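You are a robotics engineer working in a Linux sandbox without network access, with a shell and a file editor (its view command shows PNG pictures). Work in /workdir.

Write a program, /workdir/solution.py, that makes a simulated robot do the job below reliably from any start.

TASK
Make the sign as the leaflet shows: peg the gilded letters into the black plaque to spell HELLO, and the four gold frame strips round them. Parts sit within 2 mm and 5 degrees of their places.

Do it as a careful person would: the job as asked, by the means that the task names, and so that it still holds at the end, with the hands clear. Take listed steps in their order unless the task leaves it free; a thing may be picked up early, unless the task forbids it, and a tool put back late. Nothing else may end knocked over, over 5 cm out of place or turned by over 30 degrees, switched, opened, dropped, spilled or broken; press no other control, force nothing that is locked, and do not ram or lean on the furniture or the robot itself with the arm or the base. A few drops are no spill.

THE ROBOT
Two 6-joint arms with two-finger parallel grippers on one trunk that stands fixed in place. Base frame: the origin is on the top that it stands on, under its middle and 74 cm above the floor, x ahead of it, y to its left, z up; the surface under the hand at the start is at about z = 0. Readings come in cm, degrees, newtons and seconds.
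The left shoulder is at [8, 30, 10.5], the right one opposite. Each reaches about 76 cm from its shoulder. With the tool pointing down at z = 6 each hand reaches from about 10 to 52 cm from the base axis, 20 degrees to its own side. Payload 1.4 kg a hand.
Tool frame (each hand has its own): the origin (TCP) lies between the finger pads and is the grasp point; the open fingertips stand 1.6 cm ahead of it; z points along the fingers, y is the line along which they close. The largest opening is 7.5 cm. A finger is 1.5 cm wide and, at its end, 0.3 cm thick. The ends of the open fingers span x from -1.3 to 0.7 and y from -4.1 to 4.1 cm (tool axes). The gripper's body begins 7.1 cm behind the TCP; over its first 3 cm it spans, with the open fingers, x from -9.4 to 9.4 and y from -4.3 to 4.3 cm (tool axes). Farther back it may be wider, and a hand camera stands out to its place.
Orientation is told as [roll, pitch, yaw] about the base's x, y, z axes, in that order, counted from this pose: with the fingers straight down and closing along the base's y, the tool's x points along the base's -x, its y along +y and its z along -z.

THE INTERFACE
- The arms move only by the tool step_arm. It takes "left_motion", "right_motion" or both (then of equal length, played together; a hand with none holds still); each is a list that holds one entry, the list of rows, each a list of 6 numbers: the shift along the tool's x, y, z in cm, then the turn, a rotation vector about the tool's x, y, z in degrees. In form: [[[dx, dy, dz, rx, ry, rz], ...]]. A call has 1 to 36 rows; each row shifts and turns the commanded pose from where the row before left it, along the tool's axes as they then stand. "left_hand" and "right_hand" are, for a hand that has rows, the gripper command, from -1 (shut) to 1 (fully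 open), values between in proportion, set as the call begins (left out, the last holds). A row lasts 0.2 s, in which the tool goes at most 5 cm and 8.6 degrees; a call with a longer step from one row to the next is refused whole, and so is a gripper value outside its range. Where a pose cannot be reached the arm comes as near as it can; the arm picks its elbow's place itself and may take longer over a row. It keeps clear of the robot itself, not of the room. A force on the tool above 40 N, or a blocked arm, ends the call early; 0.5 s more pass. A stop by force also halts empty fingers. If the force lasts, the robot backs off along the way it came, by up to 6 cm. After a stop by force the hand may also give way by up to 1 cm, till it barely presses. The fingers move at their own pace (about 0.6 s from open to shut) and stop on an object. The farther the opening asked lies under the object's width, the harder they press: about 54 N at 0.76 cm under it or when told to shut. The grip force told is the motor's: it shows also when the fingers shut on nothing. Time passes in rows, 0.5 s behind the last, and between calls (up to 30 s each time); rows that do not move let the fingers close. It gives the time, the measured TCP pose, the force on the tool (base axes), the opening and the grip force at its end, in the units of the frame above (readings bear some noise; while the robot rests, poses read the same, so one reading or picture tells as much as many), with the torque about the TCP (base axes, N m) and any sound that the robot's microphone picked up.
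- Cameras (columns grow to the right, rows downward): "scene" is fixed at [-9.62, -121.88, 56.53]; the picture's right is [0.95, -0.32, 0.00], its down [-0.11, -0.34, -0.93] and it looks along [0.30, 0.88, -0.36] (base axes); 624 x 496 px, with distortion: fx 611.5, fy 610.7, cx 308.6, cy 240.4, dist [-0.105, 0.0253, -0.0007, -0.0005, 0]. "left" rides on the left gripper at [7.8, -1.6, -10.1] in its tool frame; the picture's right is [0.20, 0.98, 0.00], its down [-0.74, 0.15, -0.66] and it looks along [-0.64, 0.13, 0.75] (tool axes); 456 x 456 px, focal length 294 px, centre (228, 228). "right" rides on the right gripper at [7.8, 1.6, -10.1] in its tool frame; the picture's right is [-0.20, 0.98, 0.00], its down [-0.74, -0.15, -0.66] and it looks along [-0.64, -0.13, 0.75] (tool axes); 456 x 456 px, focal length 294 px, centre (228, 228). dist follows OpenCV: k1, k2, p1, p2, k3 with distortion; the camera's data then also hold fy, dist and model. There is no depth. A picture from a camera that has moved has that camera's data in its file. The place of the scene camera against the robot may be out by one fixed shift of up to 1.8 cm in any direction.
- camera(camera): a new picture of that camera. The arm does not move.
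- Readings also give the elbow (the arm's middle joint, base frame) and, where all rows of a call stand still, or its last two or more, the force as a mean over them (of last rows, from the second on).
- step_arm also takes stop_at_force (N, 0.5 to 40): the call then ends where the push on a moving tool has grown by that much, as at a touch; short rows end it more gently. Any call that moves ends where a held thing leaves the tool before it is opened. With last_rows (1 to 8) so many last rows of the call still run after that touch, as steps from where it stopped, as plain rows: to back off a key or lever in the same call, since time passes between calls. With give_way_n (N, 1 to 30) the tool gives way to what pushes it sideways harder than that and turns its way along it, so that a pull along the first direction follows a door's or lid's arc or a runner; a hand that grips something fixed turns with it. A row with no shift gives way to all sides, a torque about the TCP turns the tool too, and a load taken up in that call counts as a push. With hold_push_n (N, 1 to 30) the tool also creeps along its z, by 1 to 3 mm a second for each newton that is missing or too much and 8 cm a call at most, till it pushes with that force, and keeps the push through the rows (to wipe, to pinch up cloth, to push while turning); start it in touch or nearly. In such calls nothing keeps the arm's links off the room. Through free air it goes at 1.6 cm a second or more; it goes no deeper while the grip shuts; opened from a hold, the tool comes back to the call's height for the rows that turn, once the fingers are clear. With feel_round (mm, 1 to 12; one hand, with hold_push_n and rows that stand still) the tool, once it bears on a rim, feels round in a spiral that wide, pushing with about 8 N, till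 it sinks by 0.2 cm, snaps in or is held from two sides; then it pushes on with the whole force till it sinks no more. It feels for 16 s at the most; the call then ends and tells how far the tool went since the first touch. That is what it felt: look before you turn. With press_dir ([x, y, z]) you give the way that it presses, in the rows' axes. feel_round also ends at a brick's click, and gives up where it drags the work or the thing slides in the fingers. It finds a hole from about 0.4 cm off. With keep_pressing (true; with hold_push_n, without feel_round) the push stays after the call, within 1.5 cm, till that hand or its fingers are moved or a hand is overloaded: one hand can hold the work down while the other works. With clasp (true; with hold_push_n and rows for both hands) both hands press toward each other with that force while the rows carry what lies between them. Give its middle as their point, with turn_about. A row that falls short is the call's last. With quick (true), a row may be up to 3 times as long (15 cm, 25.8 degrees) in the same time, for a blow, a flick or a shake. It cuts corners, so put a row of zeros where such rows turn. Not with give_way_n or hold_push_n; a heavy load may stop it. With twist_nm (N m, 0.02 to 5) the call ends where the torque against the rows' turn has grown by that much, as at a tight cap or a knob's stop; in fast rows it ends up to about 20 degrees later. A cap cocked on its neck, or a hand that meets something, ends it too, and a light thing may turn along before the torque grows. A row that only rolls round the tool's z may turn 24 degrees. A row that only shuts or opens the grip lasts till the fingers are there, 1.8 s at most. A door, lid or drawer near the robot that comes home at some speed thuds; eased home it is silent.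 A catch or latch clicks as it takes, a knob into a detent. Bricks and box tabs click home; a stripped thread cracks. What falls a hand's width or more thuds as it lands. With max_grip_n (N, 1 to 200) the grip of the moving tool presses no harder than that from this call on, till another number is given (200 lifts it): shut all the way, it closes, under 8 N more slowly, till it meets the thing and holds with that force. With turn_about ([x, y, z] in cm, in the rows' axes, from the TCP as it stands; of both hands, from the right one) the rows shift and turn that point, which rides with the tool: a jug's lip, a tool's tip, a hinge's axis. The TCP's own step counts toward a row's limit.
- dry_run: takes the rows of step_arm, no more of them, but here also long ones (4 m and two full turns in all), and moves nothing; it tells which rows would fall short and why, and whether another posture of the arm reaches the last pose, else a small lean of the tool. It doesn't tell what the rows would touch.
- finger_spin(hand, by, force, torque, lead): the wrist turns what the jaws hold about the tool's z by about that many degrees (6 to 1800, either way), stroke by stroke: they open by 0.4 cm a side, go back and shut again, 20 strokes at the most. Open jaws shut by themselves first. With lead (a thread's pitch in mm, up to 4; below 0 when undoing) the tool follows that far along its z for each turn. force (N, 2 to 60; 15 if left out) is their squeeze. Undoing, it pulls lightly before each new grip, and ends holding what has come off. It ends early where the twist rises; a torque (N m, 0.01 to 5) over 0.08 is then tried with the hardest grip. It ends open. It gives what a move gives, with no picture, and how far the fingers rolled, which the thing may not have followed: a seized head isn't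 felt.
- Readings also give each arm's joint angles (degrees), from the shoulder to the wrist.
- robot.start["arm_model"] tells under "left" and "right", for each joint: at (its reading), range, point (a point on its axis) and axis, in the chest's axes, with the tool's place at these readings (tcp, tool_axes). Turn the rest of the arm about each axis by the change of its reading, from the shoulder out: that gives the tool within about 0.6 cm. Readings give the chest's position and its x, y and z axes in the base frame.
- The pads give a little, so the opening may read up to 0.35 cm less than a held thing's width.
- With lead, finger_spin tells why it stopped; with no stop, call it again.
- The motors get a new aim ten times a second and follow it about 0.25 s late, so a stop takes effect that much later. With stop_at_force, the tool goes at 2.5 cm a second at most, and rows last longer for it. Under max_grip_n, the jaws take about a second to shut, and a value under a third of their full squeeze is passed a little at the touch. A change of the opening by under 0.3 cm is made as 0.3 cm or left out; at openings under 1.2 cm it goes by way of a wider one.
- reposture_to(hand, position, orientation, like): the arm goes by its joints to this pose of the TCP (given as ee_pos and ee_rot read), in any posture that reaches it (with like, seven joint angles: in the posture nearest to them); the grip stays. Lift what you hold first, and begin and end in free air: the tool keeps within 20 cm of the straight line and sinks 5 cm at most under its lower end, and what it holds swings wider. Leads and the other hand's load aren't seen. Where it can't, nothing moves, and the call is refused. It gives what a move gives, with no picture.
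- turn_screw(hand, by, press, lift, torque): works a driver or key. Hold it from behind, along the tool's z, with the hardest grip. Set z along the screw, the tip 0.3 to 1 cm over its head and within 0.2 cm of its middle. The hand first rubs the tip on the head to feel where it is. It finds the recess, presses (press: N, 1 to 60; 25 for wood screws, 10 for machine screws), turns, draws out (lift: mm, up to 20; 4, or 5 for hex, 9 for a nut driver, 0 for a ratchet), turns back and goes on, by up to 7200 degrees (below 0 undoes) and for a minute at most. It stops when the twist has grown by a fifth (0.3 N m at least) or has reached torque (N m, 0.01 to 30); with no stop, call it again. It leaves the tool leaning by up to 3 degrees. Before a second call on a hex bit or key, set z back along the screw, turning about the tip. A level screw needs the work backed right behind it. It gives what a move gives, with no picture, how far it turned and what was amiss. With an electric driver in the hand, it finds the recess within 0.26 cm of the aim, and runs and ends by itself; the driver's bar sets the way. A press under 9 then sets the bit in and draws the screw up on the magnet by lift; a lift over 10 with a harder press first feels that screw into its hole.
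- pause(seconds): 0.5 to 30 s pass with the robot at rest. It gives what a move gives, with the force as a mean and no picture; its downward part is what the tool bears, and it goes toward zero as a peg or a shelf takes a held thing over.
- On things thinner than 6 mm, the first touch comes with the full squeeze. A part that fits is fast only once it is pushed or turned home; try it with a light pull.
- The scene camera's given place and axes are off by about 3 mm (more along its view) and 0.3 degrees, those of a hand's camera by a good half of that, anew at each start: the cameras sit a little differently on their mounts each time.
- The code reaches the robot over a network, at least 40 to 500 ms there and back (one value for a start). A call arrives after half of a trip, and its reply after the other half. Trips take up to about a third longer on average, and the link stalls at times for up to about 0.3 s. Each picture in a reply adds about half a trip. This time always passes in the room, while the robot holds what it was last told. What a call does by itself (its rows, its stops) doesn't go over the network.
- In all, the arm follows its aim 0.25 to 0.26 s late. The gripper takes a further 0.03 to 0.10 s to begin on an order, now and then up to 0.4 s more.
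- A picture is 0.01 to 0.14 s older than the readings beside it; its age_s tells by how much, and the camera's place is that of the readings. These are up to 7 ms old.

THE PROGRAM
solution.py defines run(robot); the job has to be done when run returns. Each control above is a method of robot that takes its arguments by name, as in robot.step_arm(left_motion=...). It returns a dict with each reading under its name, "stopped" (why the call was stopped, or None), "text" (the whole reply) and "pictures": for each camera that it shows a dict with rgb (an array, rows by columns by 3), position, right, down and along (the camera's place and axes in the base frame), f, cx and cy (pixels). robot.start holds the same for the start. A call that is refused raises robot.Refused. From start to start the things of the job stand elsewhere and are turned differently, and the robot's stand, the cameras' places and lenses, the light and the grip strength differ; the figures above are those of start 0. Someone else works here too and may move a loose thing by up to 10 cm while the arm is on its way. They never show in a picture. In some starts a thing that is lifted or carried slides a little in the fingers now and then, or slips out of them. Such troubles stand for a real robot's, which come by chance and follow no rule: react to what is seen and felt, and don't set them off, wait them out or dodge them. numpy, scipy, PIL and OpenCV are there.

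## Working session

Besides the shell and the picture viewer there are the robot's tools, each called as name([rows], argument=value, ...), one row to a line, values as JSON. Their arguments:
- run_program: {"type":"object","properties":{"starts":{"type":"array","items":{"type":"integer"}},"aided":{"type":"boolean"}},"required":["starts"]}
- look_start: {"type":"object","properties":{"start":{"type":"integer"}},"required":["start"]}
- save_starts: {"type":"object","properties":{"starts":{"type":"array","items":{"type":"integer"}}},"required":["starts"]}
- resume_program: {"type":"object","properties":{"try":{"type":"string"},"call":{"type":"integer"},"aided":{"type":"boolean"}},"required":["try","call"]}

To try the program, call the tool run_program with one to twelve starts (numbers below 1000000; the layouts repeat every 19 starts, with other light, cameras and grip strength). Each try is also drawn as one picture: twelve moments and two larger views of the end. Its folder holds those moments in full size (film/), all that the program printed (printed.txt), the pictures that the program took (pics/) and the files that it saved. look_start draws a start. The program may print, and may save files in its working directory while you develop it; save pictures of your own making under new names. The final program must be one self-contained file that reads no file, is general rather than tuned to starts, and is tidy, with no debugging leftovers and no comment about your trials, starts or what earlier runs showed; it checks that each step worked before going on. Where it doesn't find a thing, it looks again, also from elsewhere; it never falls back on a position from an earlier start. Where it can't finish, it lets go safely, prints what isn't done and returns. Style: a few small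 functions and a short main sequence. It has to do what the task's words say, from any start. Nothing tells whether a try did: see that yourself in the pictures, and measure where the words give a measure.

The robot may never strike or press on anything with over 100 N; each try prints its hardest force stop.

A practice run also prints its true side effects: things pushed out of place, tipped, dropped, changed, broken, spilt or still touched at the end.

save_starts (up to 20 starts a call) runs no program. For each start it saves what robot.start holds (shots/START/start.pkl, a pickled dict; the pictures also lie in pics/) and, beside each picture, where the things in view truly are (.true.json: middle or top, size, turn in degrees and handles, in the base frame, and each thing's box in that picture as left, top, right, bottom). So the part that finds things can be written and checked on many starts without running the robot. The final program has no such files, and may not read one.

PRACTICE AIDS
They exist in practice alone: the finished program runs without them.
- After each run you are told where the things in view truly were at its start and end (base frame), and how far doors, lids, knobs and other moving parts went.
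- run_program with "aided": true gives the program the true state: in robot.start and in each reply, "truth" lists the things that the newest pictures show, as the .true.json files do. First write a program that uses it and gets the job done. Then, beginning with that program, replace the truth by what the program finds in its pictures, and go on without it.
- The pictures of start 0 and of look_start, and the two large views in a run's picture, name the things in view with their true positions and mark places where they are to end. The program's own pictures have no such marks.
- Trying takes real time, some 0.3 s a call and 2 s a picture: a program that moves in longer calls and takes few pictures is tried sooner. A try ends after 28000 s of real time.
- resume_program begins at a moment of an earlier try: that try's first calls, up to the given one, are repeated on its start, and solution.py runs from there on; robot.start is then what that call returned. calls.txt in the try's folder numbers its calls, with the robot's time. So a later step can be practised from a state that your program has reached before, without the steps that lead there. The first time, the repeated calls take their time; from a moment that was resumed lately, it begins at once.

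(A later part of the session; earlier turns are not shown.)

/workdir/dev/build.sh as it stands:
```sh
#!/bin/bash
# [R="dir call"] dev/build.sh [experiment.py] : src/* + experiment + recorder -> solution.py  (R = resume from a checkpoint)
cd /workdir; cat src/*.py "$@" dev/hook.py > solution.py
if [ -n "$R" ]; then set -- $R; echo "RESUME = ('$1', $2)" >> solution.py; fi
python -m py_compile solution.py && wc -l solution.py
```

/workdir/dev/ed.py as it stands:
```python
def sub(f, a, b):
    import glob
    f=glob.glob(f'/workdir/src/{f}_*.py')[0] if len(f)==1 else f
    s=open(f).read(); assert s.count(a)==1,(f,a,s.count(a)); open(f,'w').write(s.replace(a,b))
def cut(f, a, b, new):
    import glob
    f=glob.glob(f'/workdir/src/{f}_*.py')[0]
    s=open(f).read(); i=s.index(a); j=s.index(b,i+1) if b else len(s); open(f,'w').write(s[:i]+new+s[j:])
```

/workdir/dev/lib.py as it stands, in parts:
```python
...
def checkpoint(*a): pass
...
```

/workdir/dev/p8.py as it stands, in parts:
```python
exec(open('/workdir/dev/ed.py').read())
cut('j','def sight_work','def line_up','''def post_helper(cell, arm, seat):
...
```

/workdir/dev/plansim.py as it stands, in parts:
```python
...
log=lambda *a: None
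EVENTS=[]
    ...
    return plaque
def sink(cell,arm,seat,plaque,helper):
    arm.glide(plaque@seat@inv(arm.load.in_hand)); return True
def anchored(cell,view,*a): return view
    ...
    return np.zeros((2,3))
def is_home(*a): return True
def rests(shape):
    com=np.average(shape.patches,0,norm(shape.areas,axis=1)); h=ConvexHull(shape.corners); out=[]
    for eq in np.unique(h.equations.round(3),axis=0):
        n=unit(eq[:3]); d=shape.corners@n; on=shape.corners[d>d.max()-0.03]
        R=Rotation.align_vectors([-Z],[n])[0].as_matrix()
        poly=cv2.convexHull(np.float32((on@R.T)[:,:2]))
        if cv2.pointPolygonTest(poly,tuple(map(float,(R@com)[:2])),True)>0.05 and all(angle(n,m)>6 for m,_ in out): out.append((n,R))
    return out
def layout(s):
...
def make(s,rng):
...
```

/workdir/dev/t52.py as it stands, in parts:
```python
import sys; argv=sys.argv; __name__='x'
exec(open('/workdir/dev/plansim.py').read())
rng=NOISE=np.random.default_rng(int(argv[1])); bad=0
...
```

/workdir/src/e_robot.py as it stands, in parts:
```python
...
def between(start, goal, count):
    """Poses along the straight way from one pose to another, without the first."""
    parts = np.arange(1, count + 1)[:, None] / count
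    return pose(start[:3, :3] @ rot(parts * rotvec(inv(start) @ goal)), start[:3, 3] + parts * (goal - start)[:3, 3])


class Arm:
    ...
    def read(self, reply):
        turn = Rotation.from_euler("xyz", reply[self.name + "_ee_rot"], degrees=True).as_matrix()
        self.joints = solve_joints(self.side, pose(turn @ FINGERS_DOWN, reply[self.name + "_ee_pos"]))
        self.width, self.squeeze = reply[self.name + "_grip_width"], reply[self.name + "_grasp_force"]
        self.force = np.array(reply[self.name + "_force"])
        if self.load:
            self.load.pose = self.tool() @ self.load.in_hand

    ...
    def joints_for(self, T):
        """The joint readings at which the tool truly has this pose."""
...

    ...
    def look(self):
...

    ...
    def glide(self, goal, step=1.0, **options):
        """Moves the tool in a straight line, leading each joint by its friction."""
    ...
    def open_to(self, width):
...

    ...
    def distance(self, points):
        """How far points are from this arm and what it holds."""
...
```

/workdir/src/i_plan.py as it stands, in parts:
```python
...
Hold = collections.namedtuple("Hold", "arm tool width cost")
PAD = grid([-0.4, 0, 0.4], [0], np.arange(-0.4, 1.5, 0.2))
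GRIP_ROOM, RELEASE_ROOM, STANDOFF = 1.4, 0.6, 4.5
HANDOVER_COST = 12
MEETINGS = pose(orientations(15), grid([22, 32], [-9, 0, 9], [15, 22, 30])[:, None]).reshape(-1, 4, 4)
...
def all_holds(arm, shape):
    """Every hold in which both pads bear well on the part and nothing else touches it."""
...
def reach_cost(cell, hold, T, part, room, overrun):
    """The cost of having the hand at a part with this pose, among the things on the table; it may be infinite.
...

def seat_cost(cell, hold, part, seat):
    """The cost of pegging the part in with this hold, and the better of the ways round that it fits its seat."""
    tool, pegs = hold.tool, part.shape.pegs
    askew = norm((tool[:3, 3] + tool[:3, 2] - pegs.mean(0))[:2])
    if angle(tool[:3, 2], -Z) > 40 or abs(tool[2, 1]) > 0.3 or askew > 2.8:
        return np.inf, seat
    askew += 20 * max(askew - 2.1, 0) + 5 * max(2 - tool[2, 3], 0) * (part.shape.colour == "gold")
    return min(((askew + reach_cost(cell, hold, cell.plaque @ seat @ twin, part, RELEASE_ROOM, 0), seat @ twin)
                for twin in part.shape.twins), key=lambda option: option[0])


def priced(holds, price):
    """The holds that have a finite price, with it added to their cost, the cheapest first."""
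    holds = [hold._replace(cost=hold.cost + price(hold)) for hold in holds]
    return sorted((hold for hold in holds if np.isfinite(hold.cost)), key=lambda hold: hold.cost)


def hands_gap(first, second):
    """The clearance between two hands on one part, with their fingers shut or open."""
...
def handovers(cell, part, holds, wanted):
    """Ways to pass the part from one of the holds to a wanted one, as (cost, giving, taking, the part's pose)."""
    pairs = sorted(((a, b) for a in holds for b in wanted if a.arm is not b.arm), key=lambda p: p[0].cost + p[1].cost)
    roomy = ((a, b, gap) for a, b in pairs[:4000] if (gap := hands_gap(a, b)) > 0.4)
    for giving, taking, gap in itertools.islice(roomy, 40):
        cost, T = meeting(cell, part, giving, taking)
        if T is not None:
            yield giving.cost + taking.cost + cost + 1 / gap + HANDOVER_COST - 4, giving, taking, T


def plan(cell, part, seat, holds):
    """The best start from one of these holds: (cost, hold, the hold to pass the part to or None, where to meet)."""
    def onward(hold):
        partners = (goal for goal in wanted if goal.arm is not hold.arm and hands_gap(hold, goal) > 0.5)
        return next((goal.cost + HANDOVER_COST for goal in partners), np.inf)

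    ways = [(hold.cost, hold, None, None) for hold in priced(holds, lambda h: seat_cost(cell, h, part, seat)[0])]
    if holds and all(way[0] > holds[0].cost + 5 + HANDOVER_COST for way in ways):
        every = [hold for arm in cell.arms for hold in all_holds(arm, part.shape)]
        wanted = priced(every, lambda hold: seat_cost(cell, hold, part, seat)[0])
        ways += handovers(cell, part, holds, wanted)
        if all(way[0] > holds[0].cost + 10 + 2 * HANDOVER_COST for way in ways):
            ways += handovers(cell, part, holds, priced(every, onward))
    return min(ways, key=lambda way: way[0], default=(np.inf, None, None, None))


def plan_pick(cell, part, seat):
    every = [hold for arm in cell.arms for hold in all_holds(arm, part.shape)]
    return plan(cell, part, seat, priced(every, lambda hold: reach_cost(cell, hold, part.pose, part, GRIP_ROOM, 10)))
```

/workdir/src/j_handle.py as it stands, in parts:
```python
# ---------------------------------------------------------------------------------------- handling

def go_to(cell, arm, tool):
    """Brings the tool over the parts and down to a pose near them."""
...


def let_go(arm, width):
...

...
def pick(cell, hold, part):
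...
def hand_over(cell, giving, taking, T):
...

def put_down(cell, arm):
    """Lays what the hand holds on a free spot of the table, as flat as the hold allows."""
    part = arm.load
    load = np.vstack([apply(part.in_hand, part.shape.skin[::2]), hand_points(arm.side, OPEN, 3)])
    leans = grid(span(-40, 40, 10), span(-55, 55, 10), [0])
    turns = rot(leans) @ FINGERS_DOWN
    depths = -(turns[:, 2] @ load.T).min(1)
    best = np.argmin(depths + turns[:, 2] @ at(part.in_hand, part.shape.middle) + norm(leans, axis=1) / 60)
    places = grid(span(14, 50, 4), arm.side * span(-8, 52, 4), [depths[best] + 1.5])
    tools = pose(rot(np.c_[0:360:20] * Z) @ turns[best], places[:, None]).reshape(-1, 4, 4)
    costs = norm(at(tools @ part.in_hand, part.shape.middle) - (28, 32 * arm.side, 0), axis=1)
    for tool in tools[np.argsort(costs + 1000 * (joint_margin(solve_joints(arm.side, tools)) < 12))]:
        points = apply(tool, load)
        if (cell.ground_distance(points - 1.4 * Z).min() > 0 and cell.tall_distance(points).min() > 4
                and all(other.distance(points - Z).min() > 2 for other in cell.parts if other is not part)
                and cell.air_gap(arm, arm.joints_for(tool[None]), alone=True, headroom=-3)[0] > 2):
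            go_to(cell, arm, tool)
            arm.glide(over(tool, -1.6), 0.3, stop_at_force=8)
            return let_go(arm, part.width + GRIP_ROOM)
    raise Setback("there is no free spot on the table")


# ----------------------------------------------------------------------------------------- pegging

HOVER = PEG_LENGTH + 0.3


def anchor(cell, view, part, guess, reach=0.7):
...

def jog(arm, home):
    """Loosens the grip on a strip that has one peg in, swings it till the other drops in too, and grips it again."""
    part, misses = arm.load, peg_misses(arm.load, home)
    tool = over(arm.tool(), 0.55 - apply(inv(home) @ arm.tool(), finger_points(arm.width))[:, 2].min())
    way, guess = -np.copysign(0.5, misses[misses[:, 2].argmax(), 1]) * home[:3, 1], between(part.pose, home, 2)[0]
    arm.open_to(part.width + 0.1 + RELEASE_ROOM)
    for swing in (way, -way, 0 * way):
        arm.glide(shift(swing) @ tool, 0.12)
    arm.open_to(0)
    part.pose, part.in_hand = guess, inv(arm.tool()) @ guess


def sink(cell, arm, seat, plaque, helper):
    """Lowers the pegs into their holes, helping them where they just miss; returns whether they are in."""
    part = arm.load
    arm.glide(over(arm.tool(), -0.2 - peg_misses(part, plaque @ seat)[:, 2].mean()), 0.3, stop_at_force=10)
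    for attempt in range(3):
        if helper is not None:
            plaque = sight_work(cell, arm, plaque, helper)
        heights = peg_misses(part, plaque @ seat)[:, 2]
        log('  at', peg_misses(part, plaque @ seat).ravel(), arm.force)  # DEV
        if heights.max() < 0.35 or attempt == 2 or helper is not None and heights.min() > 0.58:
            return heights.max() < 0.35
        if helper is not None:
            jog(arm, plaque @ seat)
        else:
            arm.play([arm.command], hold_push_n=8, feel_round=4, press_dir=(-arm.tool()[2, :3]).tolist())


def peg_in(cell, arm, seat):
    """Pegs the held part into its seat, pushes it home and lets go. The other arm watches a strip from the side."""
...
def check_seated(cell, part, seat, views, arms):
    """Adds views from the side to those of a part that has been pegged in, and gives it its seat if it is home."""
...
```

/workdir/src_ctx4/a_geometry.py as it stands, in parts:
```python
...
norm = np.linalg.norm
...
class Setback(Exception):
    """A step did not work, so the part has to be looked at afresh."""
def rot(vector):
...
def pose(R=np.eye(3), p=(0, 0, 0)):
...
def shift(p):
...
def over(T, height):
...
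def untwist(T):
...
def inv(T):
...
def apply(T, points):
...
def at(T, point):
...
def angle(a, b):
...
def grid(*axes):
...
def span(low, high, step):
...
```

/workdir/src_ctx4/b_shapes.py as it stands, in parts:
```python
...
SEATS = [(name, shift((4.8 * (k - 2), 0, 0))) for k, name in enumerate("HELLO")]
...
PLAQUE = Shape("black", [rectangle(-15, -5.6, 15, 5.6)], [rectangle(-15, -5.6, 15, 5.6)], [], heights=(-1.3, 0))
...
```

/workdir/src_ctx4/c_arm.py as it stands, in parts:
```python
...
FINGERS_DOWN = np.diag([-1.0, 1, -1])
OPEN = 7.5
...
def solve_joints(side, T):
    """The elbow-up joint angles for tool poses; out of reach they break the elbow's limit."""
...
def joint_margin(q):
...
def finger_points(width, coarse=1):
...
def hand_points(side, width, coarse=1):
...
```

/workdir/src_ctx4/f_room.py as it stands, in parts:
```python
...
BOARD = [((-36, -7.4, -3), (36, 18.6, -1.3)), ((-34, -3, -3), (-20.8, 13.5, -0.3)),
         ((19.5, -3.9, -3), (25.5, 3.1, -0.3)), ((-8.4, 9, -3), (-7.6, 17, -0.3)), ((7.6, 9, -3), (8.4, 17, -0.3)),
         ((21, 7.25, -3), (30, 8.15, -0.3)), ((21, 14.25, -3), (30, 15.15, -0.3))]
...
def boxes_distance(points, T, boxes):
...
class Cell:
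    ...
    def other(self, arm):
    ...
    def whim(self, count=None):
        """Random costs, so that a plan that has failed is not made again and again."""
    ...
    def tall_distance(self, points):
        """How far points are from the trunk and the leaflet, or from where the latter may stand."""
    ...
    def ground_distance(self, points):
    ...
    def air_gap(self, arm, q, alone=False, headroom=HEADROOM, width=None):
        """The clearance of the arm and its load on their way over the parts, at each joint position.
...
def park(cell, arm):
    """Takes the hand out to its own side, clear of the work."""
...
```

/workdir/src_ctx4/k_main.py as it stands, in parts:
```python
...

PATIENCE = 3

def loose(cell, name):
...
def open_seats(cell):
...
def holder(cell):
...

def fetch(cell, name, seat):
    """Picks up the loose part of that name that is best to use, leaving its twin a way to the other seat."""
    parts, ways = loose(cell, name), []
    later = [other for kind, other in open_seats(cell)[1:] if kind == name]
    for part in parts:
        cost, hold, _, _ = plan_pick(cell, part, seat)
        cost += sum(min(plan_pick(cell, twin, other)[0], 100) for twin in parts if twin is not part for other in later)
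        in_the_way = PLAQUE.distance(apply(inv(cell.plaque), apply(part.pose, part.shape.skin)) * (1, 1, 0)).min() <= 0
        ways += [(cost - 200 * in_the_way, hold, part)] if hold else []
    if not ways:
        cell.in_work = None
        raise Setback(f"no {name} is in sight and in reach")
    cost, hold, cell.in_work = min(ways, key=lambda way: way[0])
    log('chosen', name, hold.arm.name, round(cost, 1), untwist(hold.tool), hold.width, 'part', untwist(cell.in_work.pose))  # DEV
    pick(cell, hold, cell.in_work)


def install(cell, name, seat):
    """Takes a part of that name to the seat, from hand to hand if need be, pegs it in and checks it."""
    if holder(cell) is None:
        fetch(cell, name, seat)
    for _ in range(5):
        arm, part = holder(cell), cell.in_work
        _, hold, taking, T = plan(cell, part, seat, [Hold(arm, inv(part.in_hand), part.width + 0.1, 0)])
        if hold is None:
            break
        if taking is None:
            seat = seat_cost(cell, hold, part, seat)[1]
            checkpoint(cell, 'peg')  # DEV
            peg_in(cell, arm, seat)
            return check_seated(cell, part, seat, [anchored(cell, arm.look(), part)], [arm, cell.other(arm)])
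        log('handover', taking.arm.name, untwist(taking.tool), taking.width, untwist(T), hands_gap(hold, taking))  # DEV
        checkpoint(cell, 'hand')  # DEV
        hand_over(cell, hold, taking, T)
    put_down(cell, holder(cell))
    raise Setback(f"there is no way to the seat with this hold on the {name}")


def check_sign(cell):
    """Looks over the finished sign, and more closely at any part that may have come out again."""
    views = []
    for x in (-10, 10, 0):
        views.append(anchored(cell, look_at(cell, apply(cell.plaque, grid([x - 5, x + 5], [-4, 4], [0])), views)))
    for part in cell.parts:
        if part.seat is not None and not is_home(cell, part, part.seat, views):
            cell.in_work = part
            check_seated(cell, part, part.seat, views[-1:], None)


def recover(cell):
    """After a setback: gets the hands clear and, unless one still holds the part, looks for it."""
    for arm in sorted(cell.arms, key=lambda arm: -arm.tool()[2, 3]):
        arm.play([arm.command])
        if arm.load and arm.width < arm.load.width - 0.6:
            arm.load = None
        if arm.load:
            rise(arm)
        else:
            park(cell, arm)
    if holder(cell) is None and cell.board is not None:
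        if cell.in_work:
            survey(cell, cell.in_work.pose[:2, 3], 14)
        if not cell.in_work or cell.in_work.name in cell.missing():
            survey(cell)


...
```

```bash
cd /workdir && cp -r src src_ctx5
```

```text
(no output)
```

```bash
cd /workdir && cat > dev/p10.py <<'EOF'
exec(open('/workdir/dev/ed.py').read())
sub('i','''PAD = grid(''','''# What to do next with a hold: peg the part into a seat, pass it to another hold where they meet, or else lay it down.
Way = collections.namedtuple("Way", "cost hold seat taking meeting", defaults=[None] * 4)
PAD = grid(''')
sub('i','HANDOVER_COST = 12','HANDOVER_COST, RELAY_COST = 12, 22')
cut('i','def seat_cost','def priced','''def pegging(cell, hold, part, seat):
    """The way to peg the part in with this hold, the better way round if it fits both; its cost may be infinite."""
    tool, gold = hold.tool, part.shape.colour == "gold"
    askew = norm((tool[:3, 3] + tool[:3, 2] - part.shape.pegs.mean(0))[:2])
    if angle(tool[:3, 2], -Z) > 40 or abs(tool[2, 1]) > 0.3 or askew > 2.8:
        return Way(np.inf)
    stretch = max(norm((cell.plaque @ seat)[:2, 3] - (6, 30 * hold.arm.side)) - 43, 0)
    cost = hold.cost + askew + 20 * max(askew - 2.1, 0) + stretch / 2 + gold * (5 * max(2 - tool[2, 3], 0) + stretch)
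    return cheapest(Way(cost + reach_cost(cell, hold, cell.plaque @ seat @ twin, part, RELEASE_ROOM, 0), hold, seat @ twin)
                    for twin in part.shape.twins)


def relay(cell, hold, seat):
    """Laying the part down between the arms: good if it is upright and the seat is far, else a last resort."""
    good = angle(hold.tool[:3, 2], -Z) < 40 and (cell.plaque @ seat)[1, 3] * hold.arm.side < -8
    return Way(hold.cost + (RELAY_COST + cell.whim() if good else 80), hold)


def cheapest(ways):
    return min(ways, key=lambda way: way.cost, default=Way(np.inf))


''')
sub('i','''    """Ways to pass the part from one of the holds to a wanted one, as (cost, giving, taking, the part's pose)."""''',
'''    """Ways to pass the part from one of the holds to a wanted one."""''')
sub('i','yield giving.cost + taking.cost + cost + 1 / gap + HANDOVER_COST - 4, giving, taking, T','yield Way(giving.cost + taking.cost + cost + 1 / gap + HANDOVER_COST - 4, giving, None, taking, T)')
cut('i','def plan(','def plan_pick','''def plan(cell, part, seat, holds):
    """The best way on from one of these holds, which come with the cheapest first."""
    def onward(hold):
        partners = (goal for goal in wanted if goal.arm is not hold.arm and hands_gap(hold, goal) > 0.5)
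        return next((goal.cost + HANDOVER_COST for goal in partners), np.inf)

    best = cheapest(way for hold in holds for way in (pegging(cell, hold, part, seat), relay(cell, hold, seat)))
    if holds and best.cost > holds[0].cost + 5 + HANDOVER_COST:
        every = [hold for arm in cell.arms for hold in all_holds(arm, part.shape)]
        wanted = priced(every, lambda hold: pegging(cell, hold, part, seat).cost - hold.cost)
        best = cheapest([best, *handovers(cell, part, holds, wanted)])
        if best.cost > holds[0].cost + 10 + 2 * HANDOVER_COST:
            best = cheapest([best, *handovers(cell, part, holds, priced(every, onward))])
    return best


''')
cut('k','def fetch','def check_sign','''def fetch(cell, name, seat):
    """Picks up the loose part of that name that is best to use, leaving its twin a way to the other seat."""
    parts, options = loose(cell, name), []
    later = [other for kind, other in open_seats(cell)[1:] if kind == name]
    for part in parts:
        way = plan_pick(cell, part, seat)
        rest = [plan_pick(cell, twin, other).cost for twin in parts if twin is not part for other in later]
        in_the_way = PLAQUE.distance(apply(inv(cell.plaque), apply(part.pose, part.shape.skin)) * (1, 1, 0)).min() <= 0
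        options += [(way.cost + min(sum(rest), 100) - 200 * in_the_way, way.hold, part)] if way.hold else []
    if not options:
        cell.in_work = None
        raise Setback(f"no {name} is in sight and in reach")
    cost, hold, cell.in_work = min(options, key=lambda option: option[0])
    log('chosen', name, hold.arm.name, round(cost, 1), untwist(hold.tool), hold.width, 'part', untwist(cell.in_work.pose))  # DEV
    pick(cell, hold, cell.in_work)


def install(cell, name, seat):
    """Takes a part of that name to the seat, from hand to hand if need be, pegs it in and checks it."""
    for _ in range(6):
        if holder(cell) is None:
            fetch(cell, name, seat)
        arm, part = holder(cell), cell.in_work
        way = plan(cell, part, seat, [Hold(arm, inv(part.in_hand), part.width + 0.1, 0)])
        if way.seat is not None:
            checkpoint(cell, 'peg')  # DEV
            peg_in(cell, arm, way.seat)
            return check_seated(cell, part, way.seat, [anchored(cell, arm.look(), part)], [arm, cell.other(arm)])
        if way.taking:
            log('handover', way.taking.arm.name, untwist(way.taking.tool), way.taking.width, untwist(way.meeting), hands_gap(way.hold, way.taking))  # DEV
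            checkpoint(cell, 'hand')  # DEV
            hand_over(cell, way.hold, way.taking, way.meeting)
        else:
            checkpoint(cell, 'relay')  # DEV
            put_down(cell, arm)
            regroup(cell)
    raise Setback(f"there is no way to the seat with the {name}")


''')
sub('k','''def recover(cell):
    """After a setback: gets the hands clear and, unless one still holds the part, looks for it."""''','''def regroup(cell):
    """Gets the hands clear and, unless one still holds the part in work, looks for it."""''')
sub('k','                recover(cell)','                regroup(cell)')
cut('j','def put_down','# ---------------------------------------------------------------------------------------'+'-- pegging','''def put_down(cell, arm):
    """Lays what the hand holds on a free spot of the table, between the arms and as flat as the hold allows."""
    part = arm.load
    skin = apply(part.in_hand, part.shape.skin[::2])
    load = np.vstack([skin, hand_points(arm.side, OPEN, 3)])
    leans = grid(span(-40, 40, 5), span(-55, 55, 5), [0])
    turns = rot(leans) @ FINGERS_DOWN
    depths = -(turns[:, 2] @ load.T).min(1)
    best = np.argmin(depths + turns[:, 2] @ at(part.in_hand, part.shape.middle) + norm(leans, axis=1) / 150)
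    places = grid(span(14, 50, 2), arm.side * span(-8, 52, 4), [depths[best] + 1.5])
    tools = pose(rot(np.c_[0:360:20] * Z) @ turns[best], places[:, None]).reshape(-1, 4, 4)
    margins = joint_margin(solve_joints(arm.side, tools))
    costs = norm(at(tools @ part.in_hand, part.shape.middle) - 19 * X, axis=1) + 30 / np.maximum(margins - 5, 0.01)
    for tool in tools[np.argsort(costs)[:(margins > 6).sum()]]:
        points = apply(tool, load)
        if (boxes_distance(apply(tool, skin) - 1.5 * Z, cell.board, BOARD).min() > 2
                and cell.ground_distance(points - 1.4 * Z).min() > 0 and cell.tall_distance(points).min() > 4
                and all(other.distance(points - Z).min() > 2 for other in cell.parts if other is not part)
                and cell.air_gap(arm, arm.joints_for(tool[None]), alone=True, headroom=-3)[0] > 2):
            go_to(cell, arm, tool)
            arm.glide(over(tool, -1.8), 0.3, stop_at_force=8)
            log('  laid', untwist(part.pose), arm.force)  # DEV
            return let_go(arm, part.width + GRIP_ROOM)
    raise Setback("there is no free spot on the table")


''')
cut('j','def jog','def sink','''def jog(arm, home):
    """Loosens the grip on a strip, nudges it inward and outward so that its pegs drop in, and grips it again."""
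    part, local = arm.load, inv(home) @ arm.tool()
    tool = home @ shift((0, -at(local, Z)[1], 0.55 - apply(local, finger_points(arm.width))[:, 2].min())) @ local
    guess = between(part.pose, home, 2)[0]
    arm.open_to(part.width + 0.1 + RELEASE_ROOM)
    for swing in (-0.65, 0.55, 0):
        arm.glide(shift(swing * home[:3, 1]) @ tool, 0.12)
    arm.open_to(0)
    part.pose, part.in_hand = guess, inv(arm.tool()) @ guess


''')
sub('j','attempt == 2 or helper is not None and heights.min() > 0.58:','attempt == 2 or attempt and helper is not None and heights.min() > 0.58:')
EOF
python dev/p10.py && grep -n "seat_cost\|recover(" src/*.py dev/plansim.py
python - <<'EOF'
import re
s=open('/workdir/dev/plansim.py').read()
s=s.replace("def is_home(*a): return True","""def is_home(*a): return True
def regroup(cell):
    EVENTS.append('~'); p=cell.in_work
    for arm in cell.arms: park(cell,arm)
    opts=rests(p.shape); n,R=min(opts,key=lambda o:angle(o[0],p.pose[2,:3]*-1)+(0 if 'strip' in p.name else 0))
    Rr=Rotation.align_vectors([-Z],[p.pose[:3,:3]@n])[0].as_matrix()@p.pose[:3,:3]
    T=pose(Rr,p.pose[:3,3]+3*Z)
    for _ in range(12): T=over(T,-cell.ground_distance(apply(T,p.shape.skin)).min())
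    p.pose=T; EVENTS.append('(%.0f,%.0f,t%.0f)'%(T[0,3],T[1,3],angle(T[:3,2],Z)))""")
open('/workdir/dev/plansim.py','w').write(s)
EOF
(timeout 560 python dev/plansim.py 1 0 1 4 5 9 10 11 13 14 > v/ps1.txt 2>&1 &  timeout 560 python dev/plansim.py 1 15 16 17 18 6 2 3 7 8 12 > v/ps2.txt 2>&1; wait); cat v/ps1.txt v/ps2.txt
```

```text
0 H:r E:l L:l L:lr O:lr l:r l:r s:rl s:r 29
1 H:lr E:l L:r L:lr O:l l:l l:l s:r~(16,0,t0)l s:r 30
4 H:rl E:l L:l L:lr O:r l:l l:l s:r~(16,0,t0)r~(16,0,t0)l s:r 32
5 H:l E:l L:l L:lrl O:l l:l l:l s:rl s:r 46
9 H:r E:l L:l L:lr O:r l:l l:r s:l s:r 21
10 H:l E:l L:l L:lr O:r l:l l:l s:rl s:r 20
11 H:l E:l L:r L:l O:l l:l l:r s:rl s:lr 25
13 H:l E:l L:l L:l O:r l:l l:lr s:l s:r 16
14 H:l E:l L:l L:l O:lr l:l l:l s:r~(16,0,t0)l s:r 21
15 H:lr E:l L:l L:l O:lr l:l l:l s:r~(16,0,t0)rl s:l 28
16 H:lr E:r L:l L:lr O:r l:lrl l:r s:l s:r 28
17 H:l E:l L:rl L:r O:lr l:l l:l s:r~(16,0,t0)l s:l 29
18 H:l E:l L:l L:r O:r l:r l:r s:r s:r 17
6 H:l E:lr L:r L:r O:l~(18,0,t20)r l:r l:r s:r s:rlr 31
2 H:lr E:l L:lr L:lr O:r l:r l:r s:rl s:r 29
3 H:l E:r L:r L:l~(19,-1,t17)r O:l l:r l:r s:rl s:lr 30
7 H:l E:l L:l L:r O:rl l:r l:r s:rl s:r 21
8 H:l E:l L:r L:l O:l l:r l:r s:rl s:r 18
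12 H:rl E:lr L:l L:lr O:l l:l l:r s:rl s:rl 29
```

```bash
cd /workdir && cat > dev/t55.py <<'EOF'
import sys
src=open('/workdir/dev/plansim.py').read().split("if __name__")[0]
exec(src)
s=int(sys.argv[1]); NOISE=rng=np.random.default_rng(100+s); cell=make(s,rng)
for arm in cell.arms: park(cell,arm)
for name,seat in SEATS[:7]:
    if loose(cell,name): p=loose(cell,name)[0]; p.seat=seat; p.pose=cell.plaque@seat
name,seat=SEATS[7]; p=loose(cell,name)[0]
for xy in ((16,0),(18,0),(18,4),(19,8),(40,4)):
  for yaw in (0,45,90,135,180,270):
    p.pose=pose(rot(yaw*Z),(*xy,0.8 if xy[0]<30 else 1.9)); out=[]
    for arm in cell.arms:
        holds=priced(all_holds(arm,p.shape),lambda h:reach_cost(cell,h,p.pose,p,GRIP_ROOM,10))
        w=cheapest(pegging(cell,h,p,seat) for h in holds)
        out.append((arm.name[0],round(float(holds[0].cost),1) if holds else None,round(float(w.cost),1)))
    print(xy,yaw,out)
EOF
python dev/t55.py 4
```

```text
(16, 0) 0 [('l', 2.4, 4.0), ('r', 2.4, inf)]
(16, 0) 45 [('l', 2.6, 5.1), ('r', 2.4, inf)]
(16, 0) 90 [('l', 2.4, inf), ('r', 2.4, inf)]
(16, 0) 135 [('l', 2.4, inf), ('r', 2.6, inf)]
(16, 0) 180 [('l', 2.4, 4.4), ('r', 2.4, inf)]
(16, 0) 270 [('l', 2.4, 4.0), ('r', 2.4, inf)]
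(18, 0) 0 [('l', 2.4, 4.0), ('r', 2.4, inf)]
(18, 0) 45 [('l', 2.4, 4.7), ('r', 2.4, inf)]
(18, 0) 90 [('l', 2.4, inf), ('r', 2.4, inf)]
(18, 0) 135 [('l', 2.4, inf), ('r', 2.4, inf)]
(18, 0) 180 [('l', 2.4, 4.6), ('r', 2.4, inf)]
(18, 0) 270 [('l', 2.4, 4.0), ('r', 2.4, inf)]
(18, 4) 0 [('l', 2.4, 4.0), ('r', 2.5, inf)]
(18, 4) 45 [('l', 2.4, 4.4), ('r', 2.5, inf)]
(18, 4) 90 [('l', 2.4, inf), ('r', 2.5, inf)]
(18, 4) 135 [('l', 2.4, inf), ('r', 2.5, inf)]
(18, 4) 180 [('l', 2.4, 4.7), ('r', 2.5, inf)]
(18, 4) 270 [('l', 2.4, 4.0), ('r', 2.5, inf)]
(19, 8) 0 [('l', 2.4, 3.9), ('r', 2.5, 34.5)]
(19, 8) 45 [('l', 2.4, 4.1), ('r', 2.6, inf)]
(19, 8) 90 [('l', 2.4, inf), ('r', 2.6, inf)]
(19, 8) 135 [('l', 2.4, inf), ('r', 2.6, inf)]
(19, 8) 180 [('l', 2.4, 5.6), ('r', 2.5, inf)]
(19, 8) 270 [('l', 2.4, 3.9), ('r', 2.6, inf)]
(40, 4) 0 [('l', 2.7, 4.5), ('r', 2.9, inf)]
(40, 4) 45 [('l', 2.6, 4.3), ('r', 2.7, inf)]
(40, 4) 90 [('l', 2.7, 12.7), ('r', 2.9, inf)]
(40, 4) 135 [('l', 2.6, inf), ('r', 3.4, 60.0)]
(40, 4) 180 [('l', 2.7, inf), ('r', 2.9, inf)]
(40, 4) 270 [('l', 2.7, 4.5), ('r', 2.9, inf)]
```

```bash
cd /workdir && cat > dev/p11.py <<'EOF'
exec(open('/workdir/dev/ed.py').read())
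cut('i','def relay','def cheapest','''def relay(cell, hold):
    """Laying the part down between the arms, to be picked up anew: a last resort unless it comes to lie upright."""
    return Way(hold.cost + (RELAY_COST + cell.whim() if angle(hold.tool[:3, 2], -Z) < 40 else 80), hold)


''')
sub('i','relay(cell, hold, seat)))','relay(cell, hold)))')
sub('j','''def put_down(cell, arm):
    """Lays what the hand holds on a free spot of the table, between the arms and as flat as the hold allows."""''','''def put_down(cell, arm, seat=pose()):
    """Lays what the hand holds on a free spot between the arms, as flat as can be and turned as in that seat."""''')
sub('j','''    margins = joint_margin(solve_joints(arm.side, tools))
    costs = norm(at(tools @ part.in_hand, part.shape.middle) - 19 * X, axis=1) + 30 / np.maximum(margins - 5, 0.01)
    for tool in tools[np.argsort(costs)[:(margins > 6).sum()]]:''','''    margins = joint_margin(solve_joints(arm.side, tools))
    tools, margins = tools[margins > 6], margins[margins > 6]
    costs = norm(at(tools @ part.in_hand, part.shape.middle) - 19 * X, axis=1) + 30 / (margins - 5)
    for tool in tools[np.argsort(costs + angle((tools @ part.in_hand)[:, :3, 0], (cell.plaque @ seat)[:3, 0]) / 15)]:''')
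sub('k','''            put_down(cell, arm)
            regroup(cell)''','''            put_down(cell, arm, seat)
            regroup(cell)''')
EOF
python dev/p11.py
(timeout 560 python dev/plansim.py 1 0 1 4 5 9 10 11 13 14 > v/ps1.txt 2>&1 &  timeout 560 python dev/plansim.py 1 15 16 17 18 6 2 3 7 8 12 > v/ps2.txt 2>&1; wait); cat v/ps1.txt v/ps2.txt
```

```text
0 H:r E:l L:l L:lr O:lr l:r l:r s:rl s:r 22
1 H:lr E:l L:r L:lr O:l l:l l:l s:r~(16,0,t0)l s:r 18
4 H:rl E:l L:l L:lr O:r l:l l:l s:r~(16,0,t0)l s:r 18
5 H:l E:l L:l L:l~(18,1,t17)l O:l l:l l:l s:rl s:r 14
9 H:r E:l L:l L:lr O:r l:l l:r s:l s:r 14
10 H:l E:l L:l L:lr O:r l:l l:l s:rl s:r 16
11 H:l E:l L:r L:l O:l l:l l:r s:rl s:lr 17
13 H:l E:l L:l L:l O:r l:l l:lr s:l s:r 13
14 H:l E:l L:l L:l O:lr l:l l:l s:r~(16,0,t0)l s:r 18
15 H:lr E:l L:l L:l O:lr l:l l:l s:rl s:r~(16,0,t0)l 19
16 H:lr E:r L:l L:lr O:r 
   !!long strip:l~(24,44,t0)r~(24,-44,t0)r~(16,-44,t0)l~(16,44,t0)l~(16,44,t0)l~(16,44,t0) there is no way to the seat with the long strip [(array([37., -3.,  2.]), np.float64(0.0)), (array([40.,  0.,  2.]), np.float64(0.0))]
   l:l s:l s:r 23
17 H:l E:l L:rl L:r O:lr l:l l:l s:r~(16,0,t0)l s:l 18
18 H:l E:l L:l L:r O:r l:r l:r s:r s:r 11
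6 H:l E:lr L:r L:r O:l~(16,4,t20)r l:r l:r s:r s:rlr 23
2 H:lr E:l L:lr L:lr O:r l:r l:r s:rl s:r 24
3 H:l E:r L:l~(18,-2,t17)r L:r O:l l:r l:r s:rl s:lr 21
7 H:l E:l L:l L:r O:rl l:r l:r s:rl s:r 18
8 H:l E:l L:r L:l O:l l:r l:r s:rl s:r 16
12 H:rl E:lr L:l L:lr O:l l:l l:r s:rl s:rl 22
```

```bash
cd /workdir && cat > dev/p12.py <<'EOF'
exec(open('/workdir/dev/ed.py').read())
sub('i','HANDOVER_COST, RELAY_COST = 12, 22','HANDOVER_COST, RELAY_COST = 12, 18')
cut('i','def relay','def cheapest','''def relay(cell, hold, wanted):
    """The way by the table, to be picked up in a wanted hold; a last resort unless the part comes to lie upright."""
    if wanted and angle(hold.tool[:3, 2], -Z) < 40:
        return Way(hold.cost + RELAY_COST + wanted[0].cost + cell.whim(), hold, None, wanted[0])
    return Way(hold.cost + 80, hold)


''')
sub('i','best = cheapest(way for hold in holds for way in (pegging(cell, hold, part, seat), relay(cell, hold)))','best = cheapest(pegging(cell, hold, part, seat) for hold in holds)')
sub('i','best = cheapest([best, *handovers(cell, part, holds, wanted)])','best = cheapest([best, *handovers(cell, part, holds, wanted), *(relay(cell, hold, wanted) for hold in holds)])')
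sub('i','''# What to do next with a hold: peg the part into a seat, pass it to another hold where they meet, or else lay it down.''','''# What to do with a hold: peg the part into a seat, or pass it to the taking hold, at a meeting or else by the table.''')
sub('j','''def put_down(cell, arm, seat=pose()):
    """Lays what the hand holds on a free spot between the arms, as flat as can be and turned as in that seat."""''','''def put_down(cell, arm, taking=None):
    """Lays what the hand holds on a free spot of the table, as flat as can be and within reach of the taking hold."""''')
sub('j','''    tools, margins = tools[margins > 6], margins[margins > 6]
''','''    if taking:
        margins = np.minimum(margins, joint_margin(solve_joints(taking.arm.side, tools @ part.in_hand @ taking.tool)))
    tools, margins = tools[margins > 6], margins[margins > 6]
''')
sub('j','for tool in tools[np.argsort(costs + angle((tools @ part.in_hand)[:, :3, 0], (cell.plaque @ seat)[:3, 0]) / 15)]:','for tool in tools[np.argsort(costs)]:')
sub('j','cell.tall_distance(points).min() > 4','cell.tall_distance(points).min() > 3')
sub('k','        if way.taking:\n','        if way.meeting is not None:\n')
sub('k','put_down(cell, arm, seat)','put_down(cell, arm, way.taking)')
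EOF
python dev/p12.py
(timeout 570 python dev/plansim.py 1 0 1 4 5 9 10 11 13 14 > v/ps1.txt 2>&1 &  timeout 570 python dev/plansim.py 1 15 16 17 18 6 2 3 7 8 12 > v/ps2.txt 2>&1; wait); cat v/ps1.txt v/ps2.txt
```

```text
0 H:r E:l L:l L:lr O:lr l:r l:r s:rl s:r 22
1 H:lr E:l L:r L:lr O:l l:l l:l s:r~(16,0,t0)l s:r 19
4 H:rl E:l L:l L:lr O:r l:l l:l s:r~(16,0,t0)l s:r 19
5 H:l E:l L:l L:l~(18,1,t17)l O:l l:l l:l s:rl s:r 14
9 H:r E:l L:l L:lr O:r l:l l:r s:l s:r 14
10 H:l E:l L:l L:lr O:r l:l l:l s:rl s:r 16
11 H:l E:l L:r L:l O:l l:l l:r s:rl s:lr 16
13 H:l E:l L:l L:l O:r l:l l:lr s:l s:r 13
14 H:l E:l L:l L:l O:lr l:l l:l s:r~(16,0,t0)l s:r 17
15 H:lr E:l L:l L:l O:lr l:l l:l s:rl s:r~(16,0,t0)r 20
16 H:lr E:r L:l L:lr O:r l:l~(14,44,t0)l l:r s:l s:r 19
17 H:l E:l L:rl L:r O:lr l:l l:l s:r~(14,8,t0)l s:r 19
18 H:l E:l L:l L:r O:r l:r l:r s:r s:r 11
6 H:l E:lr L:r L:r O:l~(18,0,t20)r l:r l:r s:r s:rlr 22
2 H:lr E:l L:lr L:lr O:r l:r l:r s:rl s:r 23
3 H:l E:r L:l~(19,-2,t17)r L:r O:l l:r l:r s:rl s:lr 21
7 H:l E:l L:l L:r O:rl l:r l:r s:rl s:r 18
8 H:l E:l L:r L:l O:l l:r l:r s:rl s:r 15
12 H:rl E:lr L:l L:lr O:l l:l l:r s:rl s:rl 20
```

```bash
cd /workdir && sed -i 's/^PATIENCE = 3/PATIENCE = 4/' src/k_main.py && dev/build.sh && tail -3 solution.py
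```

```text
1876 solution.py
    except Exception:
        log(traceback.format_exc()); print(traceback.format_exc()[-700:])
    log('cpu', round(time.process_time() - t))
```

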